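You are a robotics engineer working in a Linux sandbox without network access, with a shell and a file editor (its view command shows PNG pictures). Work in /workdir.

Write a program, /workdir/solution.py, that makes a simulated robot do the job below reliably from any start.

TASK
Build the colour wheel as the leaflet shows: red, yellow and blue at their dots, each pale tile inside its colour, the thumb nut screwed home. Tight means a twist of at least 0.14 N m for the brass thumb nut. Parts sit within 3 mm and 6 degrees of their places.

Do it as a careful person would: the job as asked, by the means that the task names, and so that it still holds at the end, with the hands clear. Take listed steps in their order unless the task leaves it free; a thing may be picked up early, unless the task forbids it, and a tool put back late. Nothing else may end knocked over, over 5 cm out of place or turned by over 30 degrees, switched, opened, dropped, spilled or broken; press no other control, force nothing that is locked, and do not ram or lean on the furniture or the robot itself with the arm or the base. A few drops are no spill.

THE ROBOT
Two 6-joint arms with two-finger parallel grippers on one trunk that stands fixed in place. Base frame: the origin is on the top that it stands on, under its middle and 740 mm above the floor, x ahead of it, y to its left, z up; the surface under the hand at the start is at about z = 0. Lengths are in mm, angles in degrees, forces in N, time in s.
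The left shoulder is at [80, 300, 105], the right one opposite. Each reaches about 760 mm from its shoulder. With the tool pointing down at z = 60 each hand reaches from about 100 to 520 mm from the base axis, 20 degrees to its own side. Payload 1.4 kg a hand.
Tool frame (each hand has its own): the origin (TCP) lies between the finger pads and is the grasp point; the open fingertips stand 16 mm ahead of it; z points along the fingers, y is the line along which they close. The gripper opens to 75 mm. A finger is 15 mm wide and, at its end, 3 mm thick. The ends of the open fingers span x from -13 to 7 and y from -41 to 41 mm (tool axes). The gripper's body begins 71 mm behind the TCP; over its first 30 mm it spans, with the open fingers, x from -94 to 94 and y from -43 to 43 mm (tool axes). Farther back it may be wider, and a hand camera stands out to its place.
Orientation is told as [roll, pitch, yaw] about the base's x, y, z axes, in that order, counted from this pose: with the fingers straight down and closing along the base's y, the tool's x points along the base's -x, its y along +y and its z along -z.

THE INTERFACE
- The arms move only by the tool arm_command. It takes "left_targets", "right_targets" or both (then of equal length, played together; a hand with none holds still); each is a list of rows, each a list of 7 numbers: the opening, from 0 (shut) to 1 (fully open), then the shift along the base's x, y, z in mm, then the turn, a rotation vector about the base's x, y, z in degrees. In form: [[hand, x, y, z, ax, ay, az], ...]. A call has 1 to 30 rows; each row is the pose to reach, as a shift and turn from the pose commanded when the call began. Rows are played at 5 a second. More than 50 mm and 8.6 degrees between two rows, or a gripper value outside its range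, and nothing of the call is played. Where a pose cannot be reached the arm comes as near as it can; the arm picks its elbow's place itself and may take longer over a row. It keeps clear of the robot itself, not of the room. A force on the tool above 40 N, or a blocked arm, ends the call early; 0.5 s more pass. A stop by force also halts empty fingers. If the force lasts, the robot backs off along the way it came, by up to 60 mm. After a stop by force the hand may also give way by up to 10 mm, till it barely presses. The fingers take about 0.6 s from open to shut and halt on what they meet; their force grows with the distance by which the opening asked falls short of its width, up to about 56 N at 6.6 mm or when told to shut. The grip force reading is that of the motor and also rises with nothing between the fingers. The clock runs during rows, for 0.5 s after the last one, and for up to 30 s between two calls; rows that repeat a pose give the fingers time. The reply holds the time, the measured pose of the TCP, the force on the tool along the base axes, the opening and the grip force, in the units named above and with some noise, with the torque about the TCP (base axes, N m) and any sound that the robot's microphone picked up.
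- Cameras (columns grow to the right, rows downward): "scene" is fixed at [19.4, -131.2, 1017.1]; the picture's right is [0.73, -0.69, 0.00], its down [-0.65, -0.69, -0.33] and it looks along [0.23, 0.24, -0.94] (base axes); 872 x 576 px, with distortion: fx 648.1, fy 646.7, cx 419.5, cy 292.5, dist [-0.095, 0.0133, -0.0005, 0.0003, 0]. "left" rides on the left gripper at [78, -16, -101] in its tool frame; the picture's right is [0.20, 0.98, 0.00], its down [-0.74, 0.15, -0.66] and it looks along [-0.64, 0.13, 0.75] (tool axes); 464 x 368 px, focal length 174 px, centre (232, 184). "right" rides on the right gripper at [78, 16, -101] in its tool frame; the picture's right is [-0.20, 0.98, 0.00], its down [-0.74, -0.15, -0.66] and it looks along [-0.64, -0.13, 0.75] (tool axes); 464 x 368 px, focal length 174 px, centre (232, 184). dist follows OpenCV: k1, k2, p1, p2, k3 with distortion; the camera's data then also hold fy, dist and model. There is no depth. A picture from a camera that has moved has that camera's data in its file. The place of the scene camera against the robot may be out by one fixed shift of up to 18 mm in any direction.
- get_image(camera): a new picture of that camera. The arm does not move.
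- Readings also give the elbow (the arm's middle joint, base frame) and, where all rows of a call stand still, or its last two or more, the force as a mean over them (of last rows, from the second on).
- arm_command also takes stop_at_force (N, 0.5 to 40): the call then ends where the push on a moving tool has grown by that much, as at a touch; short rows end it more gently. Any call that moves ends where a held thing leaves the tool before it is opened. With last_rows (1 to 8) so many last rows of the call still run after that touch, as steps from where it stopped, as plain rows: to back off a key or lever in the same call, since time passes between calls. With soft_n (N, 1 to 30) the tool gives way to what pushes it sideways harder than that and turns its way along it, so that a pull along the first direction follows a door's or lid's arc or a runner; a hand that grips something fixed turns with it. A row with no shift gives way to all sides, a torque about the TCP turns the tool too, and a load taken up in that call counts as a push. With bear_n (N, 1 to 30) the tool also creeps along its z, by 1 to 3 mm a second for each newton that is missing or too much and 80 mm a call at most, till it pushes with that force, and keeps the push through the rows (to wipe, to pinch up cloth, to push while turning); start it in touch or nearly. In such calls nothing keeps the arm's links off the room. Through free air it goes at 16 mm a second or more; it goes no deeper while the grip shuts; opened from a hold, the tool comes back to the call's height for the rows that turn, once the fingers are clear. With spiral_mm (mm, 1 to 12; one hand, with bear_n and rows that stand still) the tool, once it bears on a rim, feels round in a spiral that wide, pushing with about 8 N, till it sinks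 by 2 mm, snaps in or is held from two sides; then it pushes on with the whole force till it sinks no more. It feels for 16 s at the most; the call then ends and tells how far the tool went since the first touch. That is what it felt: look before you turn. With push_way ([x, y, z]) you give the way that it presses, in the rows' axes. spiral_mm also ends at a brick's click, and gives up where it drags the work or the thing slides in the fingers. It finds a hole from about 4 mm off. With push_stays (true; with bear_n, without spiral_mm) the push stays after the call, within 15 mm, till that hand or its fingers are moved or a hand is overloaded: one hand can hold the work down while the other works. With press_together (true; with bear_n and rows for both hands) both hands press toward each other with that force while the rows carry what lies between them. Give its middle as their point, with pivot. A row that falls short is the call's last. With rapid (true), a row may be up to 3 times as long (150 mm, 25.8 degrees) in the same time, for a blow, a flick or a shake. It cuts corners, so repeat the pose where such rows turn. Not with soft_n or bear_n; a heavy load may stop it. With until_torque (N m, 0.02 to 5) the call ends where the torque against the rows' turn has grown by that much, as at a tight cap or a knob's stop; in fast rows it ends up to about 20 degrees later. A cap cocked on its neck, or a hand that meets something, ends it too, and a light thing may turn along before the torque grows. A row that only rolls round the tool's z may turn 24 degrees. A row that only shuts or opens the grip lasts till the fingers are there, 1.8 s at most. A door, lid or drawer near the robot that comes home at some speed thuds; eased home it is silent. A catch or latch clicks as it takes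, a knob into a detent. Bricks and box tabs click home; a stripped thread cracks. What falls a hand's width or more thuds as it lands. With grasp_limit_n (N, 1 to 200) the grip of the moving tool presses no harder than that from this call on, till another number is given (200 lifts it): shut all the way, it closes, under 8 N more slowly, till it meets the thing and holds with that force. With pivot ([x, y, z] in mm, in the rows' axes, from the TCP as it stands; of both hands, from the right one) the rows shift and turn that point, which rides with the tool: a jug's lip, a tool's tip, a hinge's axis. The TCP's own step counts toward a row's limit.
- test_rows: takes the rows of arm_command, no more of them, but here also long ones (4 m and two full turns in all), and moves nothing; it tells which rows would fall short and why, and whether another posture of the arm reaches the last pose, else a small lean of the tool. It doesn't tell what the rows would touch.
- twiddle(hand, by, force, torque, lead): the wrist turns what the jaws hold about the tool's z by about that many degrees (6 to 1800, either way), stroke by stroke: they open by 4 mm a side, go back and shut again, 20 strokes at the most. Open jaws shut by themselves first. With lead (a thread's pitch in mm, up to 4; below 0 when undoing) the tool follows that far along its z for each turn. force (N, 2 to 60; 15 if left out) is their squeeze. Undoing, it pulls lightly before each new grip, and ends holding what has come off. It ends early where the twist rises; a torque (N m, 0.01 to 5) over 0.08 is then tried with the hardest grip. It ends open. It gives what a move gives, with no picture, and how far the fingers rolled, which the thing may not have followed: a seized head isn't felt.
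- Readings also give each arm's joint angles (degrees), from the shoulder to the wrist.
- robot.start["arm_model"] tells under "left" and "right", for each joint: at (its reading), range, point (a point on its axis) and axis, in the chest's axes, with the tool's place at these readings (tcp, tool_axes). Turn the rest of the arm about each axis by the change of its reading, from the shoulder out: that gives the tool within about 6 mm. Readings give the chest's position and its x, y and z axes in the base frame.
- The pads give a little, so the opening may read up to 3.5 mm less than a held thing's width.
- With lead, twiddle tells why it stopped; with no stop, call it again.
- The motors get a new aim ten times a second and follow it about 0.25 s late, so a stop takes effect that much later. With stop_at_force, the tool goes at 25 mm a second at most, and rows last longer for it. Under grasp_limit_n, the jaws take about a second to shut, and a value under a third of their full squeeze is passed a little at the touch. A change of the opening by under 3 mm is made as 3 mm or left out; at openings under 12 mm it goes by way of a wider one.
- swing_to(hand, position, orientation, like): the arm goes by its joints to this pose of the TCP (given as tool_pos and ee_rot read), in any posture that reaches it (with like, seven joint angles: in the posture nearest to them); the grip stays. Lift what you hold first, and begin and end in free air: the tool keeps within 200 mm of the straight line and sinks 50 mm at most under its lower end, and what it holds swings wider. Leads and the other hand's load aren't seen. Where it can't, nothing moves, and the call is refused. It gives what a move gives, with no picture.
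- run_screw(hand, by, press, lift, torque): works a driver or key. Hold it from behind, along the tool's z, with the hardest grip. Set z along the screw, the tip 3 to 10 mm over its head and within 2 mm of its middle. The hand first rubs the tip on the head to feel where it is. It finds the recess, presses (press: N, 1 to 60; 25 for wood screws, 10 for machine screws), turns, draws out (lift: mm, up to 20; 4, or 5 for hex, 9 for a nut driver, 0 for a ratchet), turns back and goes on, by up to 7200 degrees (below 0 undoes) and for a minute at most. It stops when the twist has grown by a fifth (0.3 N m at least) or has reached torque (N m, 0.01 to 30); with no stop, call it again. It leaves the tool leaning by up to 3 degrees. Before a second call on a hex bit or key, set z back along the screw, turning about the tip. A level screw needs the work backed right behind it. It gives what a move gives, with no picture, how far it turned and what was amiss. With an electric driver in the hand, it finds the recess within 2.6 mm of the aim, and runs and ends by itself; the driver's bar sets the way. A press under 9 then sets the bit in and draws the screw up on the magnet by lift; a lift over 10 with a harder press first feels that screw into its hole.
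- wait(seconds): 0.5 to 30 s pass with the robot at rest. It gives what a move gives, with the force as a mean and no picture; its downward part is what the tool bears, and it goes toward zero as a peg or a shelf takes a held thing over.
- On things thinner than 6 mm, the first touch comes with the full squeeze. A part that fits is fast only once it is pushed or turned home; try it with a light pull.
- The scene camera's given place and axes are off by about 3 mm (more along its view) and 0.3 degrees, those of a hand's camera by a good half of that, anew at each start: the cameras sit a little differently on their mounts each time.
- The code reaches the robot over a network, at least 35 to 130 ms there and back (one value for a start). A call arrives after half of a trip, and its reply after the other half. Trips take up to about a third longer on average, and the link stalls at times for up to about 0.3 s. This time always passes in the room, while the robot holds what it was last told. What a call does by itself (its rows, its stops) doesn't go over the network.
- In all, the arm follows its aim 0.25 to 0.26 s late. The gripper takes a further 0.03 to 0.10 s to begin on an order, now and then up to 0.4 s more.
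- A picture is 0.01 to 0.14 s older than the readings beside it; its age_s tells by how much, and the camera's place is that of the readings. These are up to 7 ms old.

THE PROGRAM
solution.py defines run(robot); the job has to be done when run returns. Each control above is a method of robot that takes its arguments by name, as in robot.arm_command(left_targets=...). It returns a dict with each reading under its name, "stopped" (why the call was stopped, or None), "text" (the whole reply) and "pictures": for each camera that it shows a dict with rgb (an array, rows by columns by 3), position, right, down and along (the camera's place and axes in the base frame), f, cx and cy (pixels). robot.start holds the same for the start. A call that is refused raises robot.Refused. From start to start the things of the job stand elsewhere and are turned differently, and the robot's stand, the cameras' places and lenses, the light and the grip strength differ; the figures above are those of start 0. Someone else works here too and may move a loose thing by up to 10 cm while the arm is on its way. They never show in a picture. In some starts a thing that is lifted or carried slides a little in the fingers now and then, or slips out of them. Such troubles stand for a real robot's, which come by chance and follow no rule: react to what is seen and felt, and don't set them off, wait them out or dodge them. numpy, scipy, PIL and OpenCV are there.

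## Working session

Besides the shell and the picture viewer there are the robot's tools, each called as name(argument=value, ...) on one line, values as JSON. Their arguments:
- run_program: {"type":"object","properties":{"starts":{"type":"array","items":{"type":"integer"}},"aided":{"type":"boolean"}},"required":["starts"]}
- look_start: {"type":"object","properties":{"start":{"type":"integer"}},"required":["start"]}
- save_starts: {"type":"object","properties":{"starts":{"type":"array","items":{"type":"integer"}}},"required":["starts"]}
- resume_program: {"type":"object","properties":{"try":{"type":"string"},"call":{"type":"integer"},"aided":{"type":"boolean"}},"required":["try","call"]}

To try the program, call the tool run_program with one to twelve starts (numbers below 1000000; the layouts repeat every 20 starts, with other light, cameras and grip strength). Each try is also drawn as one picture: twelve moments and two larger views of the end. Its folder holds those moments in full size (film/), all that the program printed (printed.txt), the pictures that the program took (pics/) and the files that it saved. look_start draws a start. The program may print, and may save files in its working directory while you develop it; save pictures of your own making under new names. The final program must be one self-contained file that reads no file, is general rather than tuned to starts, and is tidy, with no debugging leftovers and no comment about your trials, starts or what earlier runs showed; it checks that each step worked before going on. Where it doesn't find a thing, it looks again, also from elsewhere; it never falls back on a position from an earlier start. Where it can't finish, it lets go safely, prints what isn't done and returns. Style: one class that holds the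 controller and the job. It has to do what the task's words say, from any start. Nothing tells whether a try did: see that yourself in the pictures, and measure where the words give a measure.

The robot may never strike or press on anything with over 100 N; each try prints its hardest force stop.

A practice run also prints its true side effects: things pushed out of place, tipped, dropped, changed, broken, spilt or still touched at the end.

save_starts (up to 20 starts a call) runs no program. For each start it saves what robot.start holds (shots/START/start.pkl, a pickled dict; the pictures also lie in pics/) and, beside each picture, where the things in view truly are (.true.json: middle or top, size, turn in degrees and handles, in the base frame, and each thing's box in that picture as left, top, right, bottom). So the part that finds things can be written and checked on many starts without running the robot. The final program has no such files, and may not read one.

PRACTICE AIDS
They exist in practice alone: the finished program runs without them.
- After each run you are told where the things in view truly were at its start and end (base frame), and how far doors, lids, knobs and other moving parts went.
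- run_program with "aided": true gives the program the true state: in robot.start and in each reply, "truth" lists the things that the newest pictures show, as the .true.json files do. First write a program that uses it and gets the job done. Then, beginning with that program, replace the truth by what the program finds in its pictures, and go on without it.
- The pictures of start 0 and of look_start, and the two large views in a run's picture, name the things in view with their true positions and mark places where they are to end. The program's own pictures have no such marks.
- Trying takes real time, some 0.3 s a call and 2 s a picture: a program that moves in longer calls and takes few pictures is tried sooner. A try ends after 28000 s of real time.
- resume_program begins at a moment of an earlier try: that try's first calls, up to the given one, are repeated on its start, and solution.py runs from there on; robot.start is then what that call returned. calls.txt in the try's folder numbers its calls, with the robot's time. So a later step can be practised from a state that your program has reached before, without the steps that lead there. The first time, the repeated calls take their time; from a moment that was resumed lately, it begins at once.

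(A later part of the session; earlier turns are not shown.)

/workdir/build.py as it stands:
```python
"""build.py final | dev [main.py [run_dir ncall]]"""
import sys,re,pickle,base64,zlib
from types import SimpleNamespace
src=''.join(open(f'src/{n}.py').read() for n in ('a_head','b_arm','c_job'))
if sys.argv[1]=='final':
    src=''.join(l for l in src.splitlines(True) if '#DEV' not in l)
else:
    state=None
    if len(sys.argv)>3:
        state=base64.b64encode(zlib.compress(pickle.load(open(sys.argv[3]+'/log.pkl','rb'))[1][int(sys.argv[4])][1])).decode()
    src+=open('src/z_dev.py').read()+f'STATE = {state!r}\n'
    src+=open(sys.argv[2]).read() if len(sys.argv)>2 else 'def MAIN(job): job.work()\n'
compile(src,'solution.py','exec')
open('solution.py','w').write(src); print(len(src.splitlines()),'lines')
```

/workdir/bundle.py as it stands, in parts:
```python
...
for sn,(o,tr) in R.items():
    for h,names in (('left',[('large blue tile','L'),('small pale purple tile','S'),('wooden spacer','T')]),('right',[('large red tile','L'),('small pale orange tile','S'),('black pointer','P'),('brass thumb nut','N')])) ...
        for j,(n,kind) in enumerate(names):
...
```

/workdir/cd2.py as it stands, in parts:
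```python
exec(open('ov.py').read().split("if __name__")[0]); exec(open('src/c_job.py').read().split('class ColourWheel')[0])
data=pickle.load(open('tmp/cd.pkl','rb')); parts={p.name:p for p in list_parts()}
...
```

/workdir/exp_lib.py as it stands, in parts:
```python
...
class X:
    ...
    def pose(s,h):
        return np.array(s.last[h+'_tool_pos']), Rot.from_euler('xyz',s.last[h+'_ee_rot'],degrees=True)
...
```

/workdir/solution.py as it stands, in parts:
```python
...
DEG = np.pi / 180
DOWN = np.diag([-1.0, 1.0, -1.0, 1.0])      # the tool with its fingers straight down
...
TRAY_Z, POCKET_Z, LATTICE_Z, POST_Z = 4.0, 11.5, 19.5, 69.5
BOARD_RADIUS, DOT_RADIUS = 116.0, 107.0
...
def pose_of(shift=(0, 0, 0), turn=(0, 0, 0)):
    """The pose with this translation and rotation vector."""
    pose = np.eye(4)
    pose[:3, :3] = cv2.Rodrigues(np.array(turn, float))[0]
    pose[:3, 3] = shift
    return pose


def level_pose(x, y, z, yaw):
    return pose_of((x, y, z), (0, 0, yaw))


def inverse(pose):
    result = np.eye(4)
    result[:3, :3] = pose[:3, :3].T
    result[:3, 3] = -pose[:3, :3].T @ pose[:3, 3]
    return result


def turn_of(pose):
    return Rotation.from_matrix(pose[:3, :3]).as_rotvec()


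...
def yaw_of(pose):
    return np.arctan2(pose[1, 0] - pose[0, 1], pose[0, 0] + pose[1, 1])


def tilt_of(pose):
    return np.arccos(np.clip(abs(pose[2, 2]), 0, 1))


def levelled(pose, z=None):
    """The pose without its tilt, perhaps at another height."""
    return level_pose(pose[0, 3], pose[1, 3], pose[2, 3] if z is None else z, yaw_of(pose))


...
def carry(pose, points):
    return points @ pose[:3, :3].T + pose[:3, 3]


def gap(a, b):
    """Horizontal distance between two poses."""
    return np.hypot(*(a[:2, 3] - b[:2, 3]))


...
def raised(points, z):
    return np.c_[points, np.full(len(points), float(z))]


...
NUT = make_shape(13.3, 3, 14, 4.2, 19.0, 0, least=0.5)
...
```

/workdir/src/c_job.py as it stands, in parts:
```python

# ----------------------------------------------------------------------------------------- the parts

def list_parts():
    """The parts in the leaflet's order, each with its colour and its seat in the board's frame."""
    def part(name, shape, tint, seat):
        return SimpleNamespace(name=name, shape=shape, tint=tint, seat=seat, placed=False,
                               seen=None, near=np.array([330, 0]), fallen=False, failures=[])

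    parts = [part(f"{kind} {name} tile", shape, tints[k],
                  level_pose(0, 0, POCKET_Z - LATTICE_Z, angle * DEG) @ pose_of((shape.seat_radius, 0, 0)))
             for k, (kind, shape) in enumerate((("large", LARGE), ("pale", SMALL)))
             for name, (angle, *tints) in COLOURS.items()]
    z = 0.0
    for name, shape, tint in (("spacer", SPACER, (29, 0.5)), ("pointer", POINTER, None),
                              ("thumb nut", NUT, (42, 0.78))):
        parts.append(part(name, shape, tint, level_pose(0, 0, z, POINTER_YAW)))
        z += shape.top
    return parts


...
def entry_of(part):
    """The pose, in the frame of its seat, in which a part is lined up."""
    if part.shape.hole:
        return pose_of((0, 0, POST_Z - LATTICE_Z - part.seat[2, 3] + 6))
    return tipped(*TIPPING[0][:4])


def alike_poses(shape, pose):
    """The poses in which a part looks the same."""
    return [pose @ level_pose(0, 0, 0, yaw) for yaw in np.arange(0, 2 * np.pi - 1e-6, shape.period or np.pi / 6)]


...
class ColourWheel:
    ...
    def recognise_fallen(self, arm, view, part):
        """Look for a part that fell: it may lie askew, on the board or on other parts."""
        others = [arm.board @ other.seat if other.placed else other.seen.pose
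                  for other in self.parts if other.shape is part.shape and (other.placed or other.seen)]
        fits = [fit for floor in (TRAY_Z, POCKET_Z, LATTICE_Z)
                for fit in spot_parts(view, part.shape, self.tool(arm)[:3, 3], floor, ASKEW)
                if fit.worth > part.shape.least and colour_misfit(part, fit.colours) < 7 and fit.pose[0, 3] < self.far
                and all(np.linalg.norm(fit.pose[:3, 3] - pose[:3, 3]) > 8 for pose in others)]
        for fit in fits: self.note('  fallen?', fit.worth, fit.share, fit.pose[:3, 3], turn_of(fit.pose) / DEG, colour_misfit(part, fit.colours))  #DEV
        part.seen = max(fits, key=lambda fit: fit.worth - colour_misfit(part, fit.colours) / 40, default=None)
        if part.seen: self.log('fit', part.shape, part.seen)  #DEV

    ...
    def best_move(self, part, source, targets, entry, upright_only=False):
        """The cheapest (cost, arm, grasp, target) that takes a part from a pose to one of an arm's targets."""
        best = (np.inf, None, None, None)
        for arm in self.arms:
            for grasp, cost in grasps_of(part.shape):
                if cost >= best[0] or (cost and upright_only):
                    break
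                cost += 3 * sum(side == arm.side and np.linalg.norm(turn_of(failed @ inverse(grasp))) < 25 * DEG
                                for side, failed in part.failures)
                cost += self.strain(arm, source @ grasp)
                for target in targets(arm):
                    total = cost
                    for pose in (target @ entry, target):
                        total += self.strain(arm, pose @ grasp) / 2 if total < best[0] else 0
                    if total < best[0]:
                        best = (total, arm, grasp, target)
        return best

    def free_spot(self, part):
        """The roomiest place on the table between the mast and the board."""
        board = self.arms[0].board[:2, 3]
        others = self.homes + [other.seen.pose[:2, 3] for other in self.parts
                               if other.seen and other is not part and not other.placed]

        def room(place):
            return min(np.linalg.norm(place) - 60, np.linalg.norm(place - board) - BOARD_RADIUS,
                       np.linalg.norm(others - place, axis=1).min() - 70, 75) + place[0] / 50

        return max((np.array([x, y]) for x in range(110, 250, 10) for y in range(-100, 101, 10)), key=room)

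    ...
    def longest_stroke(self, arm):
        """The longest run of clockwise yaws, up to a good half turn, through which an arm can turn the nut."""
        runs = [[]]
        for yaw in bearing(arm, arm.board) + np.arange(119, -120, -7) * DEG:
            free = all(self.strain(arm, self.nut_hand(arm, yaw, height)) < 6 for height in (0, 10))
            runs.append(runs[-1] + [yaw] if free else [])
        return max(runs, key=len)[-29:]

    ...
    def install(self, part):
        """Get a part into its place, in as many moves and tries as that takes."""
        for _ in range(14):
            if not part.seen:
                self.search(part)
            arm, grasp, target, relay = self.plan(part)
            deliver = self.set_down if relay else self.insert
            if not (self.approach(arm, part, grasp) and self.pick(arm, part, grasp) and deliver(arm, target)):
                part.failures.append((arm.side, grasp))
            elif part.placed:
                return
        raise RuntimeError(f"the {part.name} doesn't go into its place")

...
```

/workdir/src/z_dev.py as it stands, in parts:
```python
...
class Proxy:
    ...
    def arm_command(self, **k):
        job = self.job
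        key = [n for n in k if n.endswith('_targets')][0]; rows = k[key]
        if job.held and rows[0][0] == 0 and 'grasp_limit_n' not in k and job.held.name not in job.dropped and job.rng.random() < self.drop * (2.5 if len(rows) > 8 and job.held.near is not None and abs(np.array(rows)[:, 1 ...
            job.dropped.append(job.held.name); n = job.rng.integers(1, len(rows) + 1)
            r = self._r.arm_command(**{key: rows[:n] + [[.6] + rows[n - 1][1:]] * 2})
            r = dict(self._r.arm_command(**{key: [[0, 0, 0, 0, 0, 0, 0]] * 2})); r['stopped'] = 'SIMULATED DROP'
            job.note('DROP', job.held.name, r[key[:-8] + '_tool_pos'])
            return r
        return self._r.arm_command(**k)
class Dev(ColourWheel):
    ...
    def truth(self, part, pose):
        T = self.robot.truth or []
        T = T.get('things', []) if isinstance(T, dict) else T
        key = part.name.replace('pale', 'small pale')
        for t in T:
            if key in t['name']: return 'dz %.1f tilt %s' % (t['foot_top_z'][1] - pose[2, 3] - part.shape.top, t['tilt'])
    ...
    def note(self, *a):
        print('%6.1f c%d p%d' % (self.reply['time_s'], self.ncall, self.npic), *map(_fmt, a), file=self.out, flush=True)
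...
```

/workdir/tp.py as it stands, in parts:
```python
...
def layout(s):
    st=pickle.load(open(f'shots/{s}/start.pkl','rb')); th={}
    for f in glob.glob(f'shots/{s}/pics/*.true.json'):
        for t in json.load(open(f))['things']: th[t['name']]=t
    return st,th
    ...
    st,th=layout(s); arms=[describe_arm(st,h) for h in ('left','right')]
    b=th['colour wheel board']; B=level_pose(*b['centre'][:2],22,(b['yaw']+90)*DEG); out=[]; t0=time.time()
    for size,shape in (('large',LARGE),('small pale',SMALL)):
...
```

```bash
cd /workdir && python3 - <<'E'
C='src/c_job.py'; s=open(C).read()
def swap(first, nxt, new):
    global s
    a=s.index(first); b=s.index(nxt,a+1); s=s[:a]+new+s[b:]
def sub(old,new,n=1):
    global s
    assert s.count(old)==n,(s.count(old),old); s=s.replace(old,new)
swap('    def free_spot(self','    # ------','''    def free_spot(self, part, yaw):
        """A pose with this yaw on the bare table between the arms, and the room that a part has there."""
        obstacles = [((0, 0), 60), (self.arms[0].board[:2, 3], BOARD_RADIUS)] + [(xy, 70) for xy in self.homes]
        obstacles += [(other.seen.pose[:2, 3], other.shape.span) for other in self.parts
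                      if other.seen and other is not part]
        places = np.array(list(product(np.arange(100, self.far - 100, 10), range(-120, 121, 10))))
        outlines = places[:, None] + carry(level_pose(0, 0, 0, yaw), raised(part.shape.points[::3], 0))[:, :2]
        room = np.min([np.linalg.norm(outlines - xy, axis=2).min(1) - radius for xy, radius in obstacles], axis=0)
        best = np.argmax(np.minimum(room, 35) - np.linalg.norm(places - (210, 0), axis=1) / 20)
        return level_pose(*places[best], 0, yaw), room[best]

    def plan(self, part):
        """The arm, grasp and target for a part's next move, and whether that only sets it down on the way."""
        def direct(source):
            return self.best_move(part, source, lambda arm: alike_poses(part.shape, arm.board @ part.seat),
                                  entry_of(part), part.shape is NUT)

        lying, relay = levelled(part.seen.pose), False
        cost, *move = (np.inf,) if part.fallen else direct(lying)
        for yaw in np.arange(0, part.shape.period or 1e-3, np.pi / 6):
            spot, room = self.free_spot(part, yaw)
            onward = 3.5 + max(0, 20 - room) / 2
            onward += direct(spot)[0] if onward + 0.5 < cost else np.inf
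            if onward < cost:
                stops = alike_poses(part.shape, spot)
                first, *way = self.best_move(part, lying, lambda arm: stops, pose_of((0, 0, 15)))
                if first + onward < cost:
                    cost, move, relay = first + onward, way, True
        if cost == np.inf:
            raise RuntimeError(f"the {part.name} is out of reach")
        self.note('PLAN', part.name, move[0].side, 'cost', cost, 'yaw', yaw_of(move[1] @ DOWN) / DEG, 'lean', tilt_of(move[1]) / DEG, 'relay', relay, move[2][:2, 3])  #DEV
        return (*move, relay)

''')
sub('''                cost += 3 * sum(side == arm.side and np.linalg.norm(turn_of(failed @ inverse(grasp))) < 25 * DEG
                                for side, failed in part.failures)''','''                cost += 3 * sum(side == arm.side and np.linalg.norm(turn_of(failed @ inverse(grasp))) < 25 * DEG
                                for side, failed, _ in part.failures)''')
sub('''            deliver = self.set_down if relay else self.insert
''','''            lying, deliver = part.seen.pose, self.set_down if relay else self.insert
''')
sub('part.failures.append((arm.side, grasp))','part.failures.append((arm.side, grasp, lying))')
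sub('''                and all(np.linalg.norm(fit.pose[:3, 3] - pose[:3, 3]) > 8 for pose in others)]
''','''                and all(np.linalg.norm(fit.pose[:3, 3] - pose[:3, 3]) > 8 for pose in others)
                and sum(gap(fit.pose, pose) < 18 for _, _, pose in part.failures) < 3]
''')
open(C,'w').write(s)
D='src/z_dev.py'; s=open(D).read()
sub('n = job.rng.integers(1, len(rows) + 1)','n = job.rng.integers(1, min(28, len(rows)) + 1)')
open(D,'w').write(s)
E
cat > tplan.py <<'E'
import sys,time
from tp import layout
exec(open('solution.py').read())
import os; os.chdir('tmp')
for s in map(int,sys.argv[1:]):
    os.chdir('..'); st,th=layout(s%20); os.chdir('tmp'); job=Dev(SimpleNamespace(start=st)); job.out=open('/dev/null','w')
    b=th['colour wheel board']; rng=np.random.default_rng(s)
    for p in job.parts:
        t=th.get({'spacer':'wooden spacer','pointer':'black pointer','thumb nut':'brass thumb nut'}.get(p.name,p.name.replace('pale','small pale')),th['large blue tile'])
        p.seen=SimpleNamespace(pose=level_pose(*t['centre'][:2],4,(t['yaw']+90)*DEG))
    job.homes=[p.seen.pose[:2,3] for p in job.parts]; job.far=sorted(x for x,_ in job.homes)[-2]+45; out=[]; t0=time.time()
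    c=np.array(b['centre'][:2])
    while s>=20:
        a=rng.uniform(0,6.3); d=rng.uniform(50,100); c=b['centre'][:2]+d*np.array([np.cos(a),np.sin(a)])
        if np.linalg.norm(np.array(job.homes)-c,axis=1).min()>165 and c[0]+116<job.far+10 and np.linalg.norm(c)>185: break
    for a in job.arms: a.board=level_pose(*c,LATTICE_Z,(b['yaw']+90)*DEG)
    spots=[]
    for p in job.parts:
        o=''
        for k in range(3):
            try: arm,g,t,relay=job.plan(p)
            except RuntimeError: o+='XX'; break
            o+=arm.side[0]+'%d'%round(np.arcsin(g[2,0])/DEG*-1)
            if not relay: break
            p.seen.pose=t; spots.append('%d,%d:%d'%(*t[:2,3],job.free_spot(p,yaw_of(t))[1]))
        p.placed=True; p.seen=None; out.append('%5s'%o)
    print('%2d'%s,c.round(),*out,[len(job.longest_stroke(a)) for a in job.arms],'%.0fs'%(time.time()-t0),*spots[-3:],flush=True)
E
python3 build.py dev; python3 tplan.py 0 4 8 $(seq 20 2 39) > tmp/tp0.txt & python3 tplan.py 7 12 17 $(seq 21 2 39) > tmp/tp1.txt; wait; cat tmp/tp0.txt tmp/tp1.txt | sort -n
```

```text
1467 lines
 0 [374. 117.]    l0    l0  r0l0  r0l0    l0    l0  r0l0  r0l0    l0    l0    l0  r0l0    l0  r0l0  r0l0 [29, 0] 29s 210,0:45 200,0:39 210,0:57
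 4 [349. 107.]    l0    l0  r0l0  r0l0    l0    l0  r0l0  r0l0    l0    l0    l0  r0l0    l0  r0l0  r0l0 [29, 0] 24s 210,0:37 190,-20:37 210,0:47
 7 [ 331. -102.]    l0  l0r0    r0    r0    r0  l0r0    r0    r0    r0    r0  l0r0    r0  l0r0    r0    r0 [0, 29] 31s 170,-10:39 190,0:35 200,0:39
 8 [323.  88.]    l0    l0  r0l0  r0l0    l0    l0    r0  r0l0    l0    l0    l0    r0    l0  r0l0  r0l0 [29, 2] 19s 180,-10:36 100,100:37 190,-10:36
12 [362.  59.]    l0    l0  r0l0  r0l0    r0    l0    r0  r0l0    l0    l0    l0    r0    l0  r0l0  r0l0 [29, 1] 28s 200,0:39 160,-30:35 210,0:43
17 [250.  53.]    l0    l0    r0    r0    r0    l0    l0    r0    l0    l0    l0    l0    l0    r0    r0 [29, 29] 7s
20 [350.  49.]    l0    l0  r0l0  r0l0    r0    l0    r0    r0    l0    l0    l0    r0    l0    r0    r0 [29, 4] 12s 180,0:39 180,0:39
21 [326. -58.]    l0    l0    r0    r0    r0  l0r0    r0    r0    l0   l10    l0    r0    l0    r0    r0 [6, 29] 11s 160,0:37
22 [157. 130.]    l0   l10    r0  r0l0    r0    l0    r0    r0    l0    l0    l0    r0    l0   r10    r0 [29, 7] 9s 300,10:35
23 [373.  35.]    l0    l0  r0l0  r0l0    r0    l0    r0   r10    l0    l0    l0    r0    l0  r-10  r0l0 [29, 3] 16s 200,0:40 200,0:40 210,0:38
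24 [282.  72.]    l0    l0    r0    r0    r0    l0    r0    r0    l0    l0    l0    r0    l0   r10    r0 [29, 8] 7s
25 [330.  18.]    l0    l0    r0    r0    r0    l0    r0    r0    l0    l0    l0    r0    l0    r0    r0 [29, 13] 10s
26 [206.  51.]    l0    l0    r0    r0    r0    l0    r0    r0    l0    l0    l0    r0    l0    r0    r0 [29, 29] 9s
27 [ 311. -164.]  l0r0  l0r0    r0    r0    r0  l0r0    r0    r0    r0    r0  l0r0    r0  l0r0    r0    r0 [0, 29] 50s 180,-20:40 210,-10:36 210,0:40
28 [386. 109.]    l0    l0  r0l0  r0l0    l0    l0  r0l0  r0l0    l0    l0    l0  r0l0    l0  r0l0  r0l0 [29, 0] 26s 210,0:37 210,0:34 210,0:49
29 [295. -14.]    l0    l0    r0    r0    r0    l0    r0    r0    l0    l0    l0    r0    l0    r0    r0 [29, 29] 9s
30 [380.  48.]    l0    l0  r0l0  r0l0    r0    l0    r0  r0l0    l0    l0    l0    r0    l0 r0l10  r0l0 [29, 1] 21s 210,0:43 190,0:35 210,0:46
31 [ 317. -118.]    l0  l0r0    r0    r0    r0  l0r0    r0    r0    r0  l0r0  l0r0    r0  l0r0    r0    r0 [0, 29] 37s 190,10:41 190,10:41 200,0:38
32 [398.  -4.]    l0    l0  r-10  r0l0    r0  l0r0    r0    r0    l0   l10    l0    r0    l0    r0    r0 [4, 5] 31s 210,0:52 210,0:52
33 [269.  25.]    l0    l0    r0    r0    r0    l0    r0    r0    l0    l0    l0    r0    l0    r0    r0 [29, 29] 9s
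34 [205.   6.]    l0    l0    r0    r0    l0    l0    r0    r0    l0    l0    l0    r0    l0    r0    r0 [29, 29] 10s
35 [282.  72.]    l0    l0    r0    r0    r0    l0    r0    r0    l0    l0    l0    r0    l0   r10    r0 [29, 8] 9s
36 [354.   7.]    l0    l0    r0    r0    r0    l0    r0    r0    l0    l0    l0    r0    l0   r10    r0 [14, 10] 10s
37 [303.  47.]    l0    l0    r0    r0    r0    l0    l0    r0    l0    l0    l0    l0    l0    r0    r0 [29, 11] 6s
38 [247.   8.]    l0    l0    r0    r0    r0    l0    r0    r0    l0    l0    l0    r0    l0    r0    r0 [29, 29] 9s
39 [228.   1.]    l0    l0    r0    r0    r0    l0    r0    r0    l0    l0    l0    r0    l0    r0    r0 [29, 29] 8s
```

```bash
cd /workdir && cat build.py && wc -l src/*.py && cat src/a_head.py
```

```text
"""build.py final | dev [main.py [run_dir ncall]]"""
import sys,re,pickle,base64,zlib
from types import SimpleNamespace
src=''.join(open(f'src/{n}.py').read() for n in ('a_head','b_arm','c_job'))
if sys.argv[1]=='final':
    src=''.join(l for l in src.splitlines(True) if '#DEV' not in l)
else:
    state=None
    if len(sys.argv)>3:
        state=base64.b64encode(zlib.compress(pickle.load(open(sys.argv[3]+'/log.pkl','rb'))[1][int(sys.argv[4])][1])).decode()
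    src+=open('src/z_dev.py').read()+f'STATE = {state!r}\n'
    src+=open(sys.argv[2]).read() if len(sys.argv)>2 else 'def MAIN(job): job.work()\n'
compile(src,'solution.py','exec')
open('solution.py','w').write(src); print(len(src.splitlines()),'lines')
  485 src/a_head.py
   95 src/b_arm.py
  794 src/c_job.py
   91 src/z_dev.py
 1465 total
"""Build the colour wheel: twelve tiles, then spacer, pointer and thumb nut, in the leaflet's order.

The arms' readings are degrees off and their joints stick, so each arm is first calibrated against
the board's white lattice. Parts are found by fitting their edges in the hand cameras' pictures, and
a held part is lined up with its place in one and the same picture. Lengths in mm, angles in radians
unless a name or call says otherwise; a pose is a 4 x 4 matrix.
"""
from itertools import product
from types import SimpleNamespace

import cv2
import numpy as np
from scipy.optimize import least_squares, linear_sum_assignment
from scipy.spatial.transform import Rotation

DEG = np.pi / 180
DOWN = np.diag([-1.0, 1.0, -1.0, 1.0])      # the tool with its fingers straight down
JOINTS = [0, 1, 3, 4, 5, 6]                 # the readings that belong to real joints
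DITHER = np.array([0.7, 1.2, -1.2, 0.9, 0.7, 0.9]) * DEG    # just beyond each joint's friction
STIFFNESS = np.array([80, 80, 80, 10, 10, 10]) * 1000.0     # of the joints, in N mm per radian
TIP = 16.0                                  # fingertips ahead of the TCP
OPEN = 75.0                                 # the widest opening
FINGER = np.array([[5, 0, 16], [-6, 0, 16], [5, 3, 16], [-6, 3, 16], [10, 0, -58], [10, 23, -58],
                   [-62, 0, -58], [-62, 23, -58], [10, 0, -72], [10, 24, -72]], float)
BODY = np.array([[-94, -43, -71], [-94, 43, -71], [94, -35, -85], [94, 35, -85]], float)    # the hand's corners

TRAY_Z, POCKET_Z, LATTICE_Z, POST_Z = 4.0, 11.5, 19.5, 69.5
BOARD_RADIUS, DOT_RADIUS = 116.0, 107.0
FLAT, ASKEW = (1.5, 0.7, 0.7), (4, 8, 8)    # play in height and tilt (degrees) of a part that was laid or fell
# The colours in the leaflet's order: the pockets' direction from the red dot (degrees), and the hue
# and saturation of the large and of the pale tile.
COLOURS = {"blue": (120, (223, 0.62), (217, 0.28)), "yellow": (240, (49, 0.74), (52, 0.29)),
           "red": (0, (0, 0.65), (0, 0.28)), "purple": (60, (268, 0.51), (270, 0.22)),
           "green": (180, (133, 0.51), (121, 0.2)), "orange": (300, (23, 0.74), (27, 0.48))}
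POINTER_YAW = 300 * DEG
PITCH, TIGHT = 1.25, 0.14                   # the nut's thread, and its least twist in N m
# How a tile goes into its pocket. Each stage: outward and upward of its seat (mm), inner edge down
# and twist (degrees), push inward and downward (N), rows. The first is where it is lined up.
TIPPING = [(3.5, 17.0, 10, 0.0, 0.0, 0.0, 0),
           (3.5, 6.5, 10, 0.0, 0.0, 0.6, 5),
           (-0.7, 6.5, 10, 0.0, 2.0, 0.5, 8),
           (-0.7, 4.0, 7, 1.5, 2.0, 1.0, 3),
           (-0.7, 2.0, 4, -1.5, 2.0, 1.5, 4),
           (0.0, 0.0, 0, 0.0, 0.0, 2.5, 4)]


# ---------------------------------------------------------------------------------------- geometry

def pose_of(shift=(0, 0, 0), turn=(0, 0, 0)):
    """The pose with this translation and rotation vector."""
    pose = np.eye(4)
    pose[:3, :3] = cv2.Rodrigues(np.array(turn, float))[0]
    pose[:3, 3] = shift
    return pose


def level_pose(x, y, z, yaw):
    return pose_of((x, y, z), (0, 0, yaw))


def inverse(pose):
    result = np.eye(4)
    result[:3, :3] = pose[:3, :3].T
    result[:3, 3] = -pose[:3, :3].T @ pose[:3, 3]
    return result


def turn_of(pose):
    return Rotation.from_matrix(pose[:3, :3]).as_rotvec()


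def offset_of(pose):
    """Translation and rotation vector as six numbers."""
    return np.r_[pose[:3, 3], turn_of(pose)]


def yaw_of(pose):
    return np.arctan2(pose[1, 0] - pose[0, 1], pose[0, 0] + pose[1, 1])


def tilt_of(pose):
    return np.arccos(np.clip(abs(pose[2, 2]), 0, 1))


def levelled(pose, z=None):
    """The pose without its tilt, perhaps at another height."""
    return level_pose(pose[0, 3], pose[1, 3], pose[2, 3] if z is None else z, yaw_of(pose))


def moved(pose, shift=(0, 0, 0), turn=(0, 0, 0)):
    """The pose turned about its own origin and shifted, both in base axes."""
    result = pose_of(turn=turn) @ pose
    result[:3, 3] = pose[:3, 3] + shift
    return result


def at_height(pose, z):
    return moved(pose, (0, 0, z - pose[2, 3]))


def between(a, b, share):
    return moved(a, share * (b[:3, 3] - a[:3, 3]), share * turn_of(b @ inverse(a)))


def carry(pose, points):
    return points @ pose[:3, :3].T + pose[:3, 3]


def gap(a, b):
    """Horizontal distance between two poses."""
    return np.hypot(*(a[:2, 3] - b[:2, 3]))


def wrap(angle, period=2 * np.pi):
    return (angle + period / 2) % period - period / 2


def axes_pose(axes, position):
    u, _, v = np.linalg.svd(np.array(axes, float).T)
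    pose = np.eye(4)
    pose[:3, :3] = u @ v
    pose[:3, 3] = position
    return pose


def read_tool(reply, side):
    turn = Rotation.from_euler("xyz", reply[side + "_ee_rot"], degrees=True).as_rotvec()
    return pose_of(reply[side + "_tool_pos"], turn) @ DOWN


def read_camera(picture):
    return axes_pose([picture["right"], picture["down"], picture["along"]], picture["position"])


# ------------------------------------------------------------------------------- shapes of the parts

def fan(first, last, count):
    angles = np.linspace(first, last, count)
    return np.c_[np.cos(angles), np.sin(angles)]


def circle(count):
    return fan(0, 2 * np.pi * (1 - 1 / count), count)


def raised(points, z):
    return np.c_[points, np.full(len(points), float(z))]


def along(normals):
    """Directions of an outline with these outward normals."""
    return raised(np.c_[-normals[:, 1], normals[:, 0]], 0)


def sector_outline(inner, outer, inset, spacing):
    """Points and outward normals of a sixth of a ring, centred on the x axis."""
    points, normals = [], []
    for radius, sign in ((outer, 1), (inner, -1)):
        half = np.pi / 6 - np.arcsin((inset + 1.8) / radius)
        rays = fan(-half, half, int(2 * half * radius / spacing) + 2)
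        points.append(rays * radius)
        normals.append(rays * sign)
    for sign in (1, -1):
        ray, normal = np.array([0.75 ** 0.5, sign * 0.5]), np.array([-0.5, sign * 0.75 ** 0.5])
        radii = np.linspace(inner + 1.8, outer - 1.8, int((outer - inner) / spacing))
        points.append(radii[:, None] * ray - inset * normal)
        normals.append(np.tile(normal, (len(radii), 1)))
    return np.vstack(points), np.vstack(normals)


def blade_outline():
    x = np.linspace(16, 70, 16)
    points = np.c_[x, 9.5 - x / 9]
    normals = np.tile(np.array([1, 9]) / np.hypot(1, 9), (len(x), 1))
    flips = [(1, 1), (1, -1), (-1, 1), (-1, -1)]
    return np.vstack([points * f for f in flips]), np.vstack([normals * f for f in flips])


def make_shape(radius, foot, top, hole, grip_z, period, outline=None, plate=None, seat_radius=0.0, least=0.62):
    """An upright cylinder (knob, hub or body) and perhaps a flat plate; the origin is under the cylinder.

    The shape repeats after a turn by the period (0 if it's round); at least that share of its edges must be seen.
    """
    points, normals = outline or (circle(24) * radius, circle(24))
    points = points - (seat_radius, 0)
    return SimpleNamespace(radius=radius, foot=foot, top=top, hole=hole, grip_z=grip_z, period=period,
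                           points=points, normals=normals, plate=plate, seat_radius=seat_radius, least=least,
                           face=plate[1] if plate else top, span=np.linalg.norm(points, axis=1).max() + 2)


LARGE = make_shape(6.5, 10, 27, 0, 26.0, 2 * np.pi, sector_outline(58.7, 97.3, 2.7, 2.6), (0, 10), 78.0)
SMALL = make_shape(6.5, 10, 27, 0, 26.0, 2 * np.pi, sector_outline(22.7, 53.3, 2.7, 1.8), (0, 10), 38.0)
SPACER = make_shape(11.9, 1, 24, 4.4, 25.0, 0)
POINTER = make_shape(13.0, 0, 14, 4.4, 19.0, np.pi, blade_outline(), (1.5, 8.4))
NUT = make_shape(13.3, 3, 14, 4.2, 19.0, 0, least=0.5)


def part_edges(shape, eye):
    """Points and directions of the edges that show from an eye given in the part's frame."""
    points, directions = [], []

    def add(xy, normals, z, shown):
        points.append(raised(xy[shown], z))
        directions.append(along(normals[shown]))

    def facing(xy, normals, slant=0.22):
        return ((eye[:2] - xy) * normals).sum(1) > slant * eye[2]

    if shape.plate:
        xy, normals = shape.points, shape.normals
        wall = facing(xy, normals, 0)       # of a wall seen at a grazing angle only the foot shows clearly
        for z, shown in ((shape.plate[1], ~wall | facing(xy, normals)), (shape.plate[0], wall)):
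            sight = (eye[:2] - xy) * (shape.top - z) / (eye[2] - z)
            nearest = np.clip(-(xy * sight).sum(1) / ((sight ** 2).sum(1) + 1e-9), 0, 1)
            clear = np.linalg.norm(xy + nearest[:, None] * sight, axis=1) > shape.radius + 2
            add(xy, normals, z, shown & clear)
    rays = circle(int(shape.radius * 3))
    add(rays * shape.radius, rays, shape.top, slice(None))
    if shape.hole:
        add(circle(16) * shape.hole, circle(16), shape.top, slice(None))
    if shape is not POINTER:
        add(rays * shape.radius, rays, shape.foot, facing(rays * shape.radius, rays))
        if np.hypot(*eye[:2]) > 0.3 * eye[2]:
            heights = np.arange(shape.foot + 2, shape.top - 1, 2.5)
            flank = np.arccos(min(1, shape.radius / np.hypot(*eye[:2])))
            for angle in np.arctan2(eye[1], eye[0]) + np.array([flank, -flank]):
                points.append(np.c_[np.tile(fan(angle, angle, 1) * shape.radius, (len(heights), 1)), heights])
                directions.append(np.tile([0, 0, 1.0], (len(heights), 1)))
    return np.vstack(points), np.vstack(directions)


def board_edges():
    """Edges of the white lattice and its dots, at z = 0, each running with the white on its left."""
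    points, normals = [circle(200) * BOARD_RADIUS], [circle(200)]
    for angle in range(0, 360, 60):
        turn = level_pose(0, 0, 0, angle * DEG)[:2, :2].T
        for inner, outer in ((58, 98), (22, 54)):
            xy, out = sector_outline(inner, outer, 2, 3.5)
            points.append(xy @ turn)
            normals.append(-out @ turn)
        if angle % 120 == 0:
            points.append((circle(14) * 6.5 + (DOT_RADIUS, 0)) @ turn)
            normals.append(-circle(14) @ turn)
    return raised(np.vstack(points), 0), along(np.vstack(normals))


BOARD_EDGES = board_edges()


# ------------------------------------------------------------------------------------------ pictures

def project(view, points):
    """Pixels of points given in the base frame; points behind the camera land outside the picture."""
    local = (points - view.pose[:3, 3]) @ view.pose[:3, :3]
    pixels = view.f * local[..., :2] / np.maximum(local[..., 2:], 1) + view.centre
    return np.where(local[..., 2:] > 1, np.clip(pixels, -4000, 4000), -4000.0)


def sample(image, pixels, outside=0):
    pixels = np.atleast_2d(pixels).astype(np.float32)
    grid = pixels.reshape(len(pixels), -1, 2)
    values = cv2.remap(image, grid, None, cv2.INTER_LINEAR, borderMode=cv2.BORDER_CONSTANT,
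                       borderValue=(outside,) * 4)
    return values.reshape(pixels.shape[:-1] + image.shape[2:])


def cover(mask, pixels, margin):
    """Mark the convex hull of these pixels, and a margin round it."""
    hull = cv2.convexHull(np.round(pixels).astype(np.int32))
    cv2.fillConvexPoly(mask, hull, 1)
    cv2.polylines(mask, [hull], True, 1, 2 * margin + 1)


def top_view(view, centre, half, z, scale):
    """The picture laid onto a level plane (rows along x, columns along y), where it's valid, and the grid."""
    steps = np.arange(-half, half, 1 / scale)
    x, y = np.meshgrid(centre[0] + steps, centre[1] + steps, indexing="ij")
    grid = np.stack([x, y, np.full_like(x, z)], -1)
    pixels = project(view, grid)
    return sample(view.image, pixels), sample(view.hidden, pixels, 1) == 0, grid


def peaks(score, count, radius, least):
    """Indices of the highest local maxima."""
    tops = (score == cv2.dilate(score, np.ones((2 * radius + 1,) * 2))) & (score > least)
    places = np.argwhere(tops)
    return [tuple(p) for p in places[np.argsort(-score[tops])[:count]]]


def seek_edges(view, points, directions, reach, white):
    """Look across each model edge for one in the picture: where it should be, its normal, how far off it is."""
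    pixels = project(view, points)
    usable = sample(view.hidden, pixels, 1) == 0
    points, pixels = points[usable], pixels[usable]
    if len(points) == 0:
        return points, pixels, pixels, np.zeros(0)
    run = project(view, points + 0.3 * directions[usable]) - pixels
    run /= np.linalg.norm(run, axis=1, keepdims=True) + 1e-9
    normals = np.c_[-run[:, 1], run[:, 0]]
    steps = np.arange(-np.ceil(2 * reach) - 2, np.ceil(2 * reach) + 3) / 2
    line = pixels[:, None] + normals[:, None] * steps[:, None]
    profile = sum(sample(view.image, line + side * run[:, None]) for side in (-1, 0, 1)) / 3
    if white:
        slope = profile[:, :-2].min(2) - profile[:, 2:].min(2)
    else:
        slope = np.linalg.norm(profile[:, :-2] - profile[:, 2:], axis=2)
    slope *= sample(view.hidden, line[:, 1:-1], 1) == 0
    before, middle, after, steps = slope[:, :-2], slope[:, 1:-1], slope[:, 2:], steps[2:-2]
    strength = np.where((middle >= before) & (middle >= after) & (middle > 5), middle, 0)
    worth = np.sqrt(strength) if white else np.minimum(strength, 30)
    best = np.argmax(worth * np.exp(-0.5 * (steps / reach) ** 2), axis=1)
    a, b, c, found = (values[np.arange(len(best)), best] for values in (before, middle, after, strength))
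    offsets = steps[best] + 0.25 * (a - c) / np.minimum(a - 2 * b + c, -1e-6)
    return points, pixels, normals, np.where(found > 0, offsets, np.nan)


def fit_edges(view, shape, pose, sigma, reaches=(4, 2.5, 1.5, 1.5), prior=None, axes=None):
    """Refine the pose of a part (or of the board, without a shape) until its edges lie on the picture's.

    sigma is the spread (mm, degrees) round the prior, in the axes of another pose; both are the given pose
    unless named. The result tells how many edge points were in sight and which share of them matched.
    """
    from_prior = inverse(pose if prior is None else prior)
    scaled = np.kron(np.eye(2), np.eye(3) if axes is None else (from_prior @ axes)[:3, :3]) / sigma
    scaled[:, 3:] /= DEG
    firmness = scaled @ scaled.T
    share, count = 0.0, 0
    for reach in reaches:
        local, directions = part_edges(shape, carry(inverse(pose), view.pose[:3, 3])) if shape else BOARD_EDGES
        points, pixels, normals, offsets = seek_edges(view, carry(pose, local), directions @ pose[:3, :3].T,
                                                      reach, shape is None)
        count, found = len(points), np.isfinite(offsets)
        if found.sum() < 8:
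            return SimpleNamespace(pose=pose, share=0.0, count=count)
        points, normals, offsets = points[found], normals[found], offsets[found]
        seen = carry(inverse(view.pose), points)
        pull = np.c_[normals, -(normals * seen[:, :2]).sum(1) / seen[:, 2]] * view.f / seen[:, 2:]
        pull = pull @ view.pose[:3, :3].T @ pose[:3, :3]
        jacobian = np.c_[pull, np.cross(carry(inverse(pose), points), pull)]
        so_far, step = offset_of(from_prior @ pose), np.zeros(6)
        for width in reach * np.array([1, 0.6, 0.4, 0.3, 0.3]):
            weights = 1 / (1 + ((offsets - jacobian @ step) / width) ** 2) / (0.4 * reach) ** 2
            information = jacobian.T @ (jacobian * weights[:, None]) + firmness
            step = np.linalg.solve(information, jacobian.T @ (weights * offsets) - firmness @ so_far)
        pose = pose @ pose_of(step[:3], step[3:])
        share = (abs(offsets - jacobian @ step) < 0.7).sum() / count
    return SimpleNamespace(pose=pose, share=share, count=count)


def share_of(fit):
    return fit.share


def colour_of(view, shape, pose):
    """Hue (degrees), saturation, brightness and doubt of each colour that a part's upper face may have.

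    There are several where a channel is overexposed, since that may be brighter than it shows.
    """
    if shape.plate:
        xy = shape.points - shape.normals * (1.0 if shape is POINTER else 3.0)
    else:
        xy = shape.normals * (shape.radius + shape.hole) / 2
    pixels = project(view, carry(pose, raised(xy, shape.face)))
    shown = sample(view.hidden, pixels, 1) == 0
    rgb = np.median(sample(view.image, pixels[shown]), axis=0) if shown.any() else np.zeros(3)
    gains = np.array(list(product(*[(1, 1.08, 1.16, 1.24) if level > 248 else (1,) for level in rgb])))
    colours = cv2.cvtColor((rgb * gains / view.white / 255).astype(np.float32)[None], cv2.COLOR_RGB2HSV)[0]
    return np.c_[colours, (((gains - 1) / 0.2) ** 2).sum(1)]


def spot_parts(view, shape, centre, floor, play):
    """Things of this shape that lie near the centre, with so much play in their height and tilt."""
    scale = 0.7
    image, valid, grid = top_view(view, centre, 140 + shape.span, floor + shape.face, scale)
    dx, dy = (cv2.Sobel(image, cv2.CV_32F, *order) / 8 for order in ((0, 1), (1, 0)))
    weight = cv2.erode(valid.astype(np.uint8), np.ones((3, 3))) / ((dx ** 2 + dy ** 2).sum(2) + 40)
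    fields = [cv2.GaussianBlur((field.sum(2) * weight).astype(np.float32), (0, 0), 0.9)
              for field in (dx ** 2 - dy ** 2, 2 * dx * dy)]
    points, normals = shape.points, shape.normals
    if shape.hole:
        points, normals = np.vstack([points, circle(8) * shape.hole]), np.vstack([normals, circle(8)])
    middle = int(shape.span * scale) + 1
    yaws = np.arange(0, shape.period - 1e-6, 3.5 / shape.span) if shape.period else [0.0]
    best, best_yaw = np.zeros(valid.shape, np.float32), np.zeros(valid.shape)
    for yaw in yaws:
        turn = level_pose(0, 0, 0, yaw)[:2, :2].T
        cells = tuple(np.round(points @ turn * scale).astype(int).T + middle)
        doubled = 2 * (np.arctan2(normals[:, 1], normals[:, 0]) + yaw)
        score = 0
        for field, wave in zip(fields, (np.cos, np.sin)):
            kernel = np.zeros((2 * middle + 1,) * 2, np.float32)
            np.add.at(kernel, cells, wave(doubled) / len(points))
            score = score + cv2.filter2D(field, -1, kernel, borderType=cv2.BORDER_CONSTANT)
        best_yaw[score > best] = yaw
        best = np.maximum(best, score)
    fits = []
    for cell in peaks(best, 12, 2, 0.2):
        away = np.r_[grid[cell][:2] - view.pose[:2, 3], 0] / (view.pose[2, 3] - floor)
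        for slide in (0, 5):
            start = level_pose(*(np.r_[grid[cell][:2], floor] + slide * away), best_yaw[cell])
            fits.append(fit_edges(view, shape, start, (20, 20, *play, 20), (3, 2, 1.5)))
    found = []
    for fit in sorted(fits, key=lambda fit: -fit.share):
        if fit.share > 0.45 and fit.count > 30 and all(gap(fit.pose, other.pose) > 18 for other in found):
            whole = len(part_edges(shape, carry(inverse(fit.pose), view.pose[:3, 3]))[0])
            fit.shape, fit.worth = shape, fit.share * np.sqrt(min(1, fit.count / whole))
            fit.colours = [colour_of(view, shape, fit.pose)]
            found.append(fit)
    return found


def turn_to_dots(view, pose):
    """The board's pose turned in sixths till its x axis points at the red dot, and how clear that is."""
    rays = raised(circle(6) * DOT_RADIUS, 0)
    pixels = project(view, carry(pose, rays))
    beside = project(view, carry(pose @ level_pose(0, 0, 0, 8 * DEG), rays))
    shown = (sample(view.hidden, pixels, 1) == 0) & (sample(view.hidden, beside, 1) == 0)
    ratio = (sample(view.image, pixels) + 5) / (sample(view.image, beside) + 5)
    tints = np.array([[1, 0.3, 0.3], [1, 1, 1], [0.35, 0.5, 0.95], [1, 1, 1], [1, 0.95, 0.35], [1, 1, 1]])
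    ratio /= ratio.max(1, keepdims=True)
    misfit = [(((np.roll(ratio, -k, 0) - tints) ** 2).sum(1) * np.roll(shown, -k)).sum() for k in range(6)]
    first, second = np.argsort(misfit)[:2]
    return pose @ level_pose(0, 0, 0, first * np.pi / 3), misfit[second] - misfit[first]


def spot_board(view, pivot, tilts):
    """Search a whole picture for the board, allowing for a hand that leans by these tilts about the pivot."""
    scale, trials = 0.4, []
    radii = np.hypot(*np.mgrid[-52:53, -52:53]) / scale
    rim, around = (radii > 99) & (radii < 115), (abs(radii - DOT_RADIUS) > 11) & (abs(radii - DOT_RADIUS) < 21)
    for tilt in tilts:
        lean = pose_of(pivot, np.r_[tilt, 0]) @ pose_of(-pivot)
        leaning = SimpleNamespace(**{**vars(view), "pose": lean @ view.pose})
        image, valid, grid = top_view(leaning, pivot, 400, LATTICE_Z, scale)
        whiteness = image.min(2) / (image.max(2) + 30) * valid
        sums = [[cv2.filter2D(layer.astype(np.float32), -1, (band / band.sum()).astype(np.float32),
                              borderType=cv2.BORDER_CONSTANT) for layer in (whiteness, valid)]
                for band in (rim, around)]
        (inside, inside_seen), (outside, outside_seen) = sums
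        score = (inside / (inside_seen + 1e-3) - outside / (outside_seen + 1e-3)) * np.sqrt(abs(inside_seen))
        score[np.minimum(inside_seen, outside_seen) < 0.25] = 0
        trials += [(score[cell], inverse(lean), grid[cell]) for cell in peaks(score, 2, 8, 0.03)]
    spread = 0.7 if len(tilts) == 1 else 4
    sigma, fits = (30, 30, 4 * spread, spread, spread, 30), []
    for _, unlean, centre in sorted(trials, key=lambda trial: -trial[0])[:4]:
        for yaw in np.arange(0, 60, 10) * DEG:
            fits.append(fit_edges(view, None, unlean @ level_pose(*centre, yaw), sigma, (9, 6, 4, 2.5, 1.5)))
    best = max(fits, key=lambda fit: fit.share * fit.count, default=None)
    if best is None or best.share < 0.5 or best.count < 150:
        return None
    pose, clarity = turn_to_dots(view, best.pose)
    return fit_edges(view, None, pose, sigma, (2, 1.5)) if clarity > 0.12 else None


def rim_colours(view, board):
    """Samples of the board's white rim."""
    pixels = project(view, carry(board, raised(circle(90) * DOT_RADIUS, 0)))
    return sample(view.image, pixels)[sample(view.hidden, pixels, 1) == 0]


def white_of(samples):
    """A camera's colour cast, from samples of something white that aren't overexposed."""
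    samples = samples[np.argsort(samples.max(1))]
    samples = samples[:max(40, (samples.max(1) < 250).sum())]
    return np.median(samples / samples.max(1, keepdims=True), axis=0)


def hide(view, shape, pose, margin):
    """Mark the pixels that a part hides."""
    for outline, heights in ((circle(16) * shape.radius, (shape.foot, shape.top)), (shape.points, shape.plate)):
        if heights:
            corners = np.vstack([raised(outline, z) for z in heights])
            cover(view.hidden, project(view, carry(pose, corners)), margin)


def make_view(picture, pose, tool, opening, white):
    """A hand camera's picture with its true pose, and the pixels that the gripper hides."""
    image = cv2.GaussianBlur(np.asarray(picture["rgb"], np.float32), (0, 0), 0.6)
    view = SimpleNamespace(image=image, pose=pose, f=picture["f"], white=white,
                           centre=np.array([picture["cx"], picture["cy"]]) - 0.5,
                           hidden=np.ones(image.shape[:2], np.uint8))
    view.hidden[3:int(0.68 * len(image)), 3:-3] = 0
    for side in (1, -1):
        cover(view.hidden, project(view, carry(tool, (FINGER + (0, opening / 2, 0)) * (1, side, 1))), 3)
    return view
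```

```bash
cd /workdir && cat src/b_arm.py
```

```text
# -------------------------------------------------------------------------------------------- an arm

def describe_arm(start, side):
    """An arm's geometry, and room for what is learnt about it."""
    model, chest = start["arm_model"][side], np.array(start["chest position"])
    axes, tool = np.array(model["axis"], float)[JOINTS], read_tool(start, side)
    arm = SimpleNamespace(side=side, sign=1 if side == "left" else -1,
                          at=np.radians(model["at"])[JOINTS], limits=np.radians(model["range"])[JOINTS],
                          axes=axes / np.linalg.norm(axes, axis=1, keepdims=True),
                          points=np.array(model["point"])[JOINTS] + chest,
                          home=axes_pose(model["tool_axes"], model["tcp"] + chest),
                          mount=inverse(tool) @ read_camera(start["pictures"][side]),
                          errors=np.zeros(15), white=np.ones(3), aim=tool, opening=OPEN, board=None, parked=True)
    arm.joints = solve(arm, tool, arm.at)
    return arm


def forward(arm, joints):
    """The tool's pose as the arm reads it, and its Jacobian."""
    pose, axes, points = np.eye(4), [], []
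    for axis, point, angle in zip(arm.axes, arm.points, joints - arm.at):
        axes.append(pose[:3, :3] @ axis)
        points.append(pose[:3, :3] @ point + pose[:3, 3])
        link = pose_of(turn=axis * angle)
        link[:3, 3] = point - link[:3, :3] @ point
        pose = pose @ link
    pose = pose @ arm.home
    return pose, np.vstack([np.cross(axes, pose[:3, 3] - points).T, np.transpose(axes)])


def solve(arm, pose, joints):
    """Joint readings for a pose as the arm reads it, or None."""
    for _ in range(25):
        now, jacobian = forward(arm, joints)
        miss = np.r_[pose[:3, 3] - now[:3, 3], turn_of(pose @ inverse(now))]
        if abs(miss).max() < 1e-3:
            return joints
        step = np.linalg.lstsq(jacobian, miss, rcond=None)[0]
        joints = joints + step * min(1, 0.5 / abs(step).max())
    return None


def true_tool(arm, joints, errors=None):
    """Where the tool really is. The errors are six joint offsets, six of the camera's mount and a shift."""
    errors = arm.errors if errors is None else errors
    return moved(forward(arm, joints + errors[:6])[0], errors[12:])


def true_mount(arm, errors=None):
    errors = arm.errors if errors is None else errors
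    return arm.mount @ pose_of(errors[6:9], errors[9:12])


def bearing(arm, pose):
    """Direction from the arm's base to a pose."""
    return np.arctan2(pose[1, 3] - arm.points[0, 1], pose[0, 3] - arm.points[0, 0])


def joints_for(arm, tool):
    """Joint readings that truly bring the tool to this pose, whatever the joints' limits, or None."""
    heading = bearing(arm, tool @ pose_of((-44, 0, -120)))
    roll = wrap(yaw_of(tool @ DOWN) - heading)
    seed = np.r_[heading / arm.axes[0, 2], np.radians([25, 85, 60, 90]), roll / arm.axes[5, 2]]
    joints = solve(arm, moved(tool, -arm.errors[12:]), seed)
    return None if joints is None else joints - arm.errors[:6]


def leeway(arm, joints):
    """How far the joints are from their limits."""
    if joints is None:
        return -np.inf
    return min((joints - arm.limits[:, 0]).min(), (arm.limits[:, 1] - joints).min())


def joints_leaning(arm, tool):
    """Joint readings for the pose, with the fingers leaning outward as far as the wrist's limit demands."""
    heading = bearing(arm, tool)
    for lean in np.arange(0, 45, 2) * DEG:
        joints = joints_for(arm, moved(tool, turn=lean * np.array([np.sin(heading), -np.cos(heading), 0])))
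        if leeway(arm, joints) > 2 * DEG:
            return joints
    return None


def joints_pushing(arm, tool, force):
    """The joints' aim with which the tool, held at this pose, pushes with this force."""
    joints = joints_leaning(arm, tool)
    return None if joints is None else joints + forward(arm, joints)[1][:3].T @ force / STIFFNESS


def upright(x, y, z, yaw, lean=0.0):
    """A tool pose with the fingers down, or leaning away from the camera."""
    return level_pose(x, y, z, yaw) @ DOWN @ pose_of(turn=(0, -lean, 0))
```

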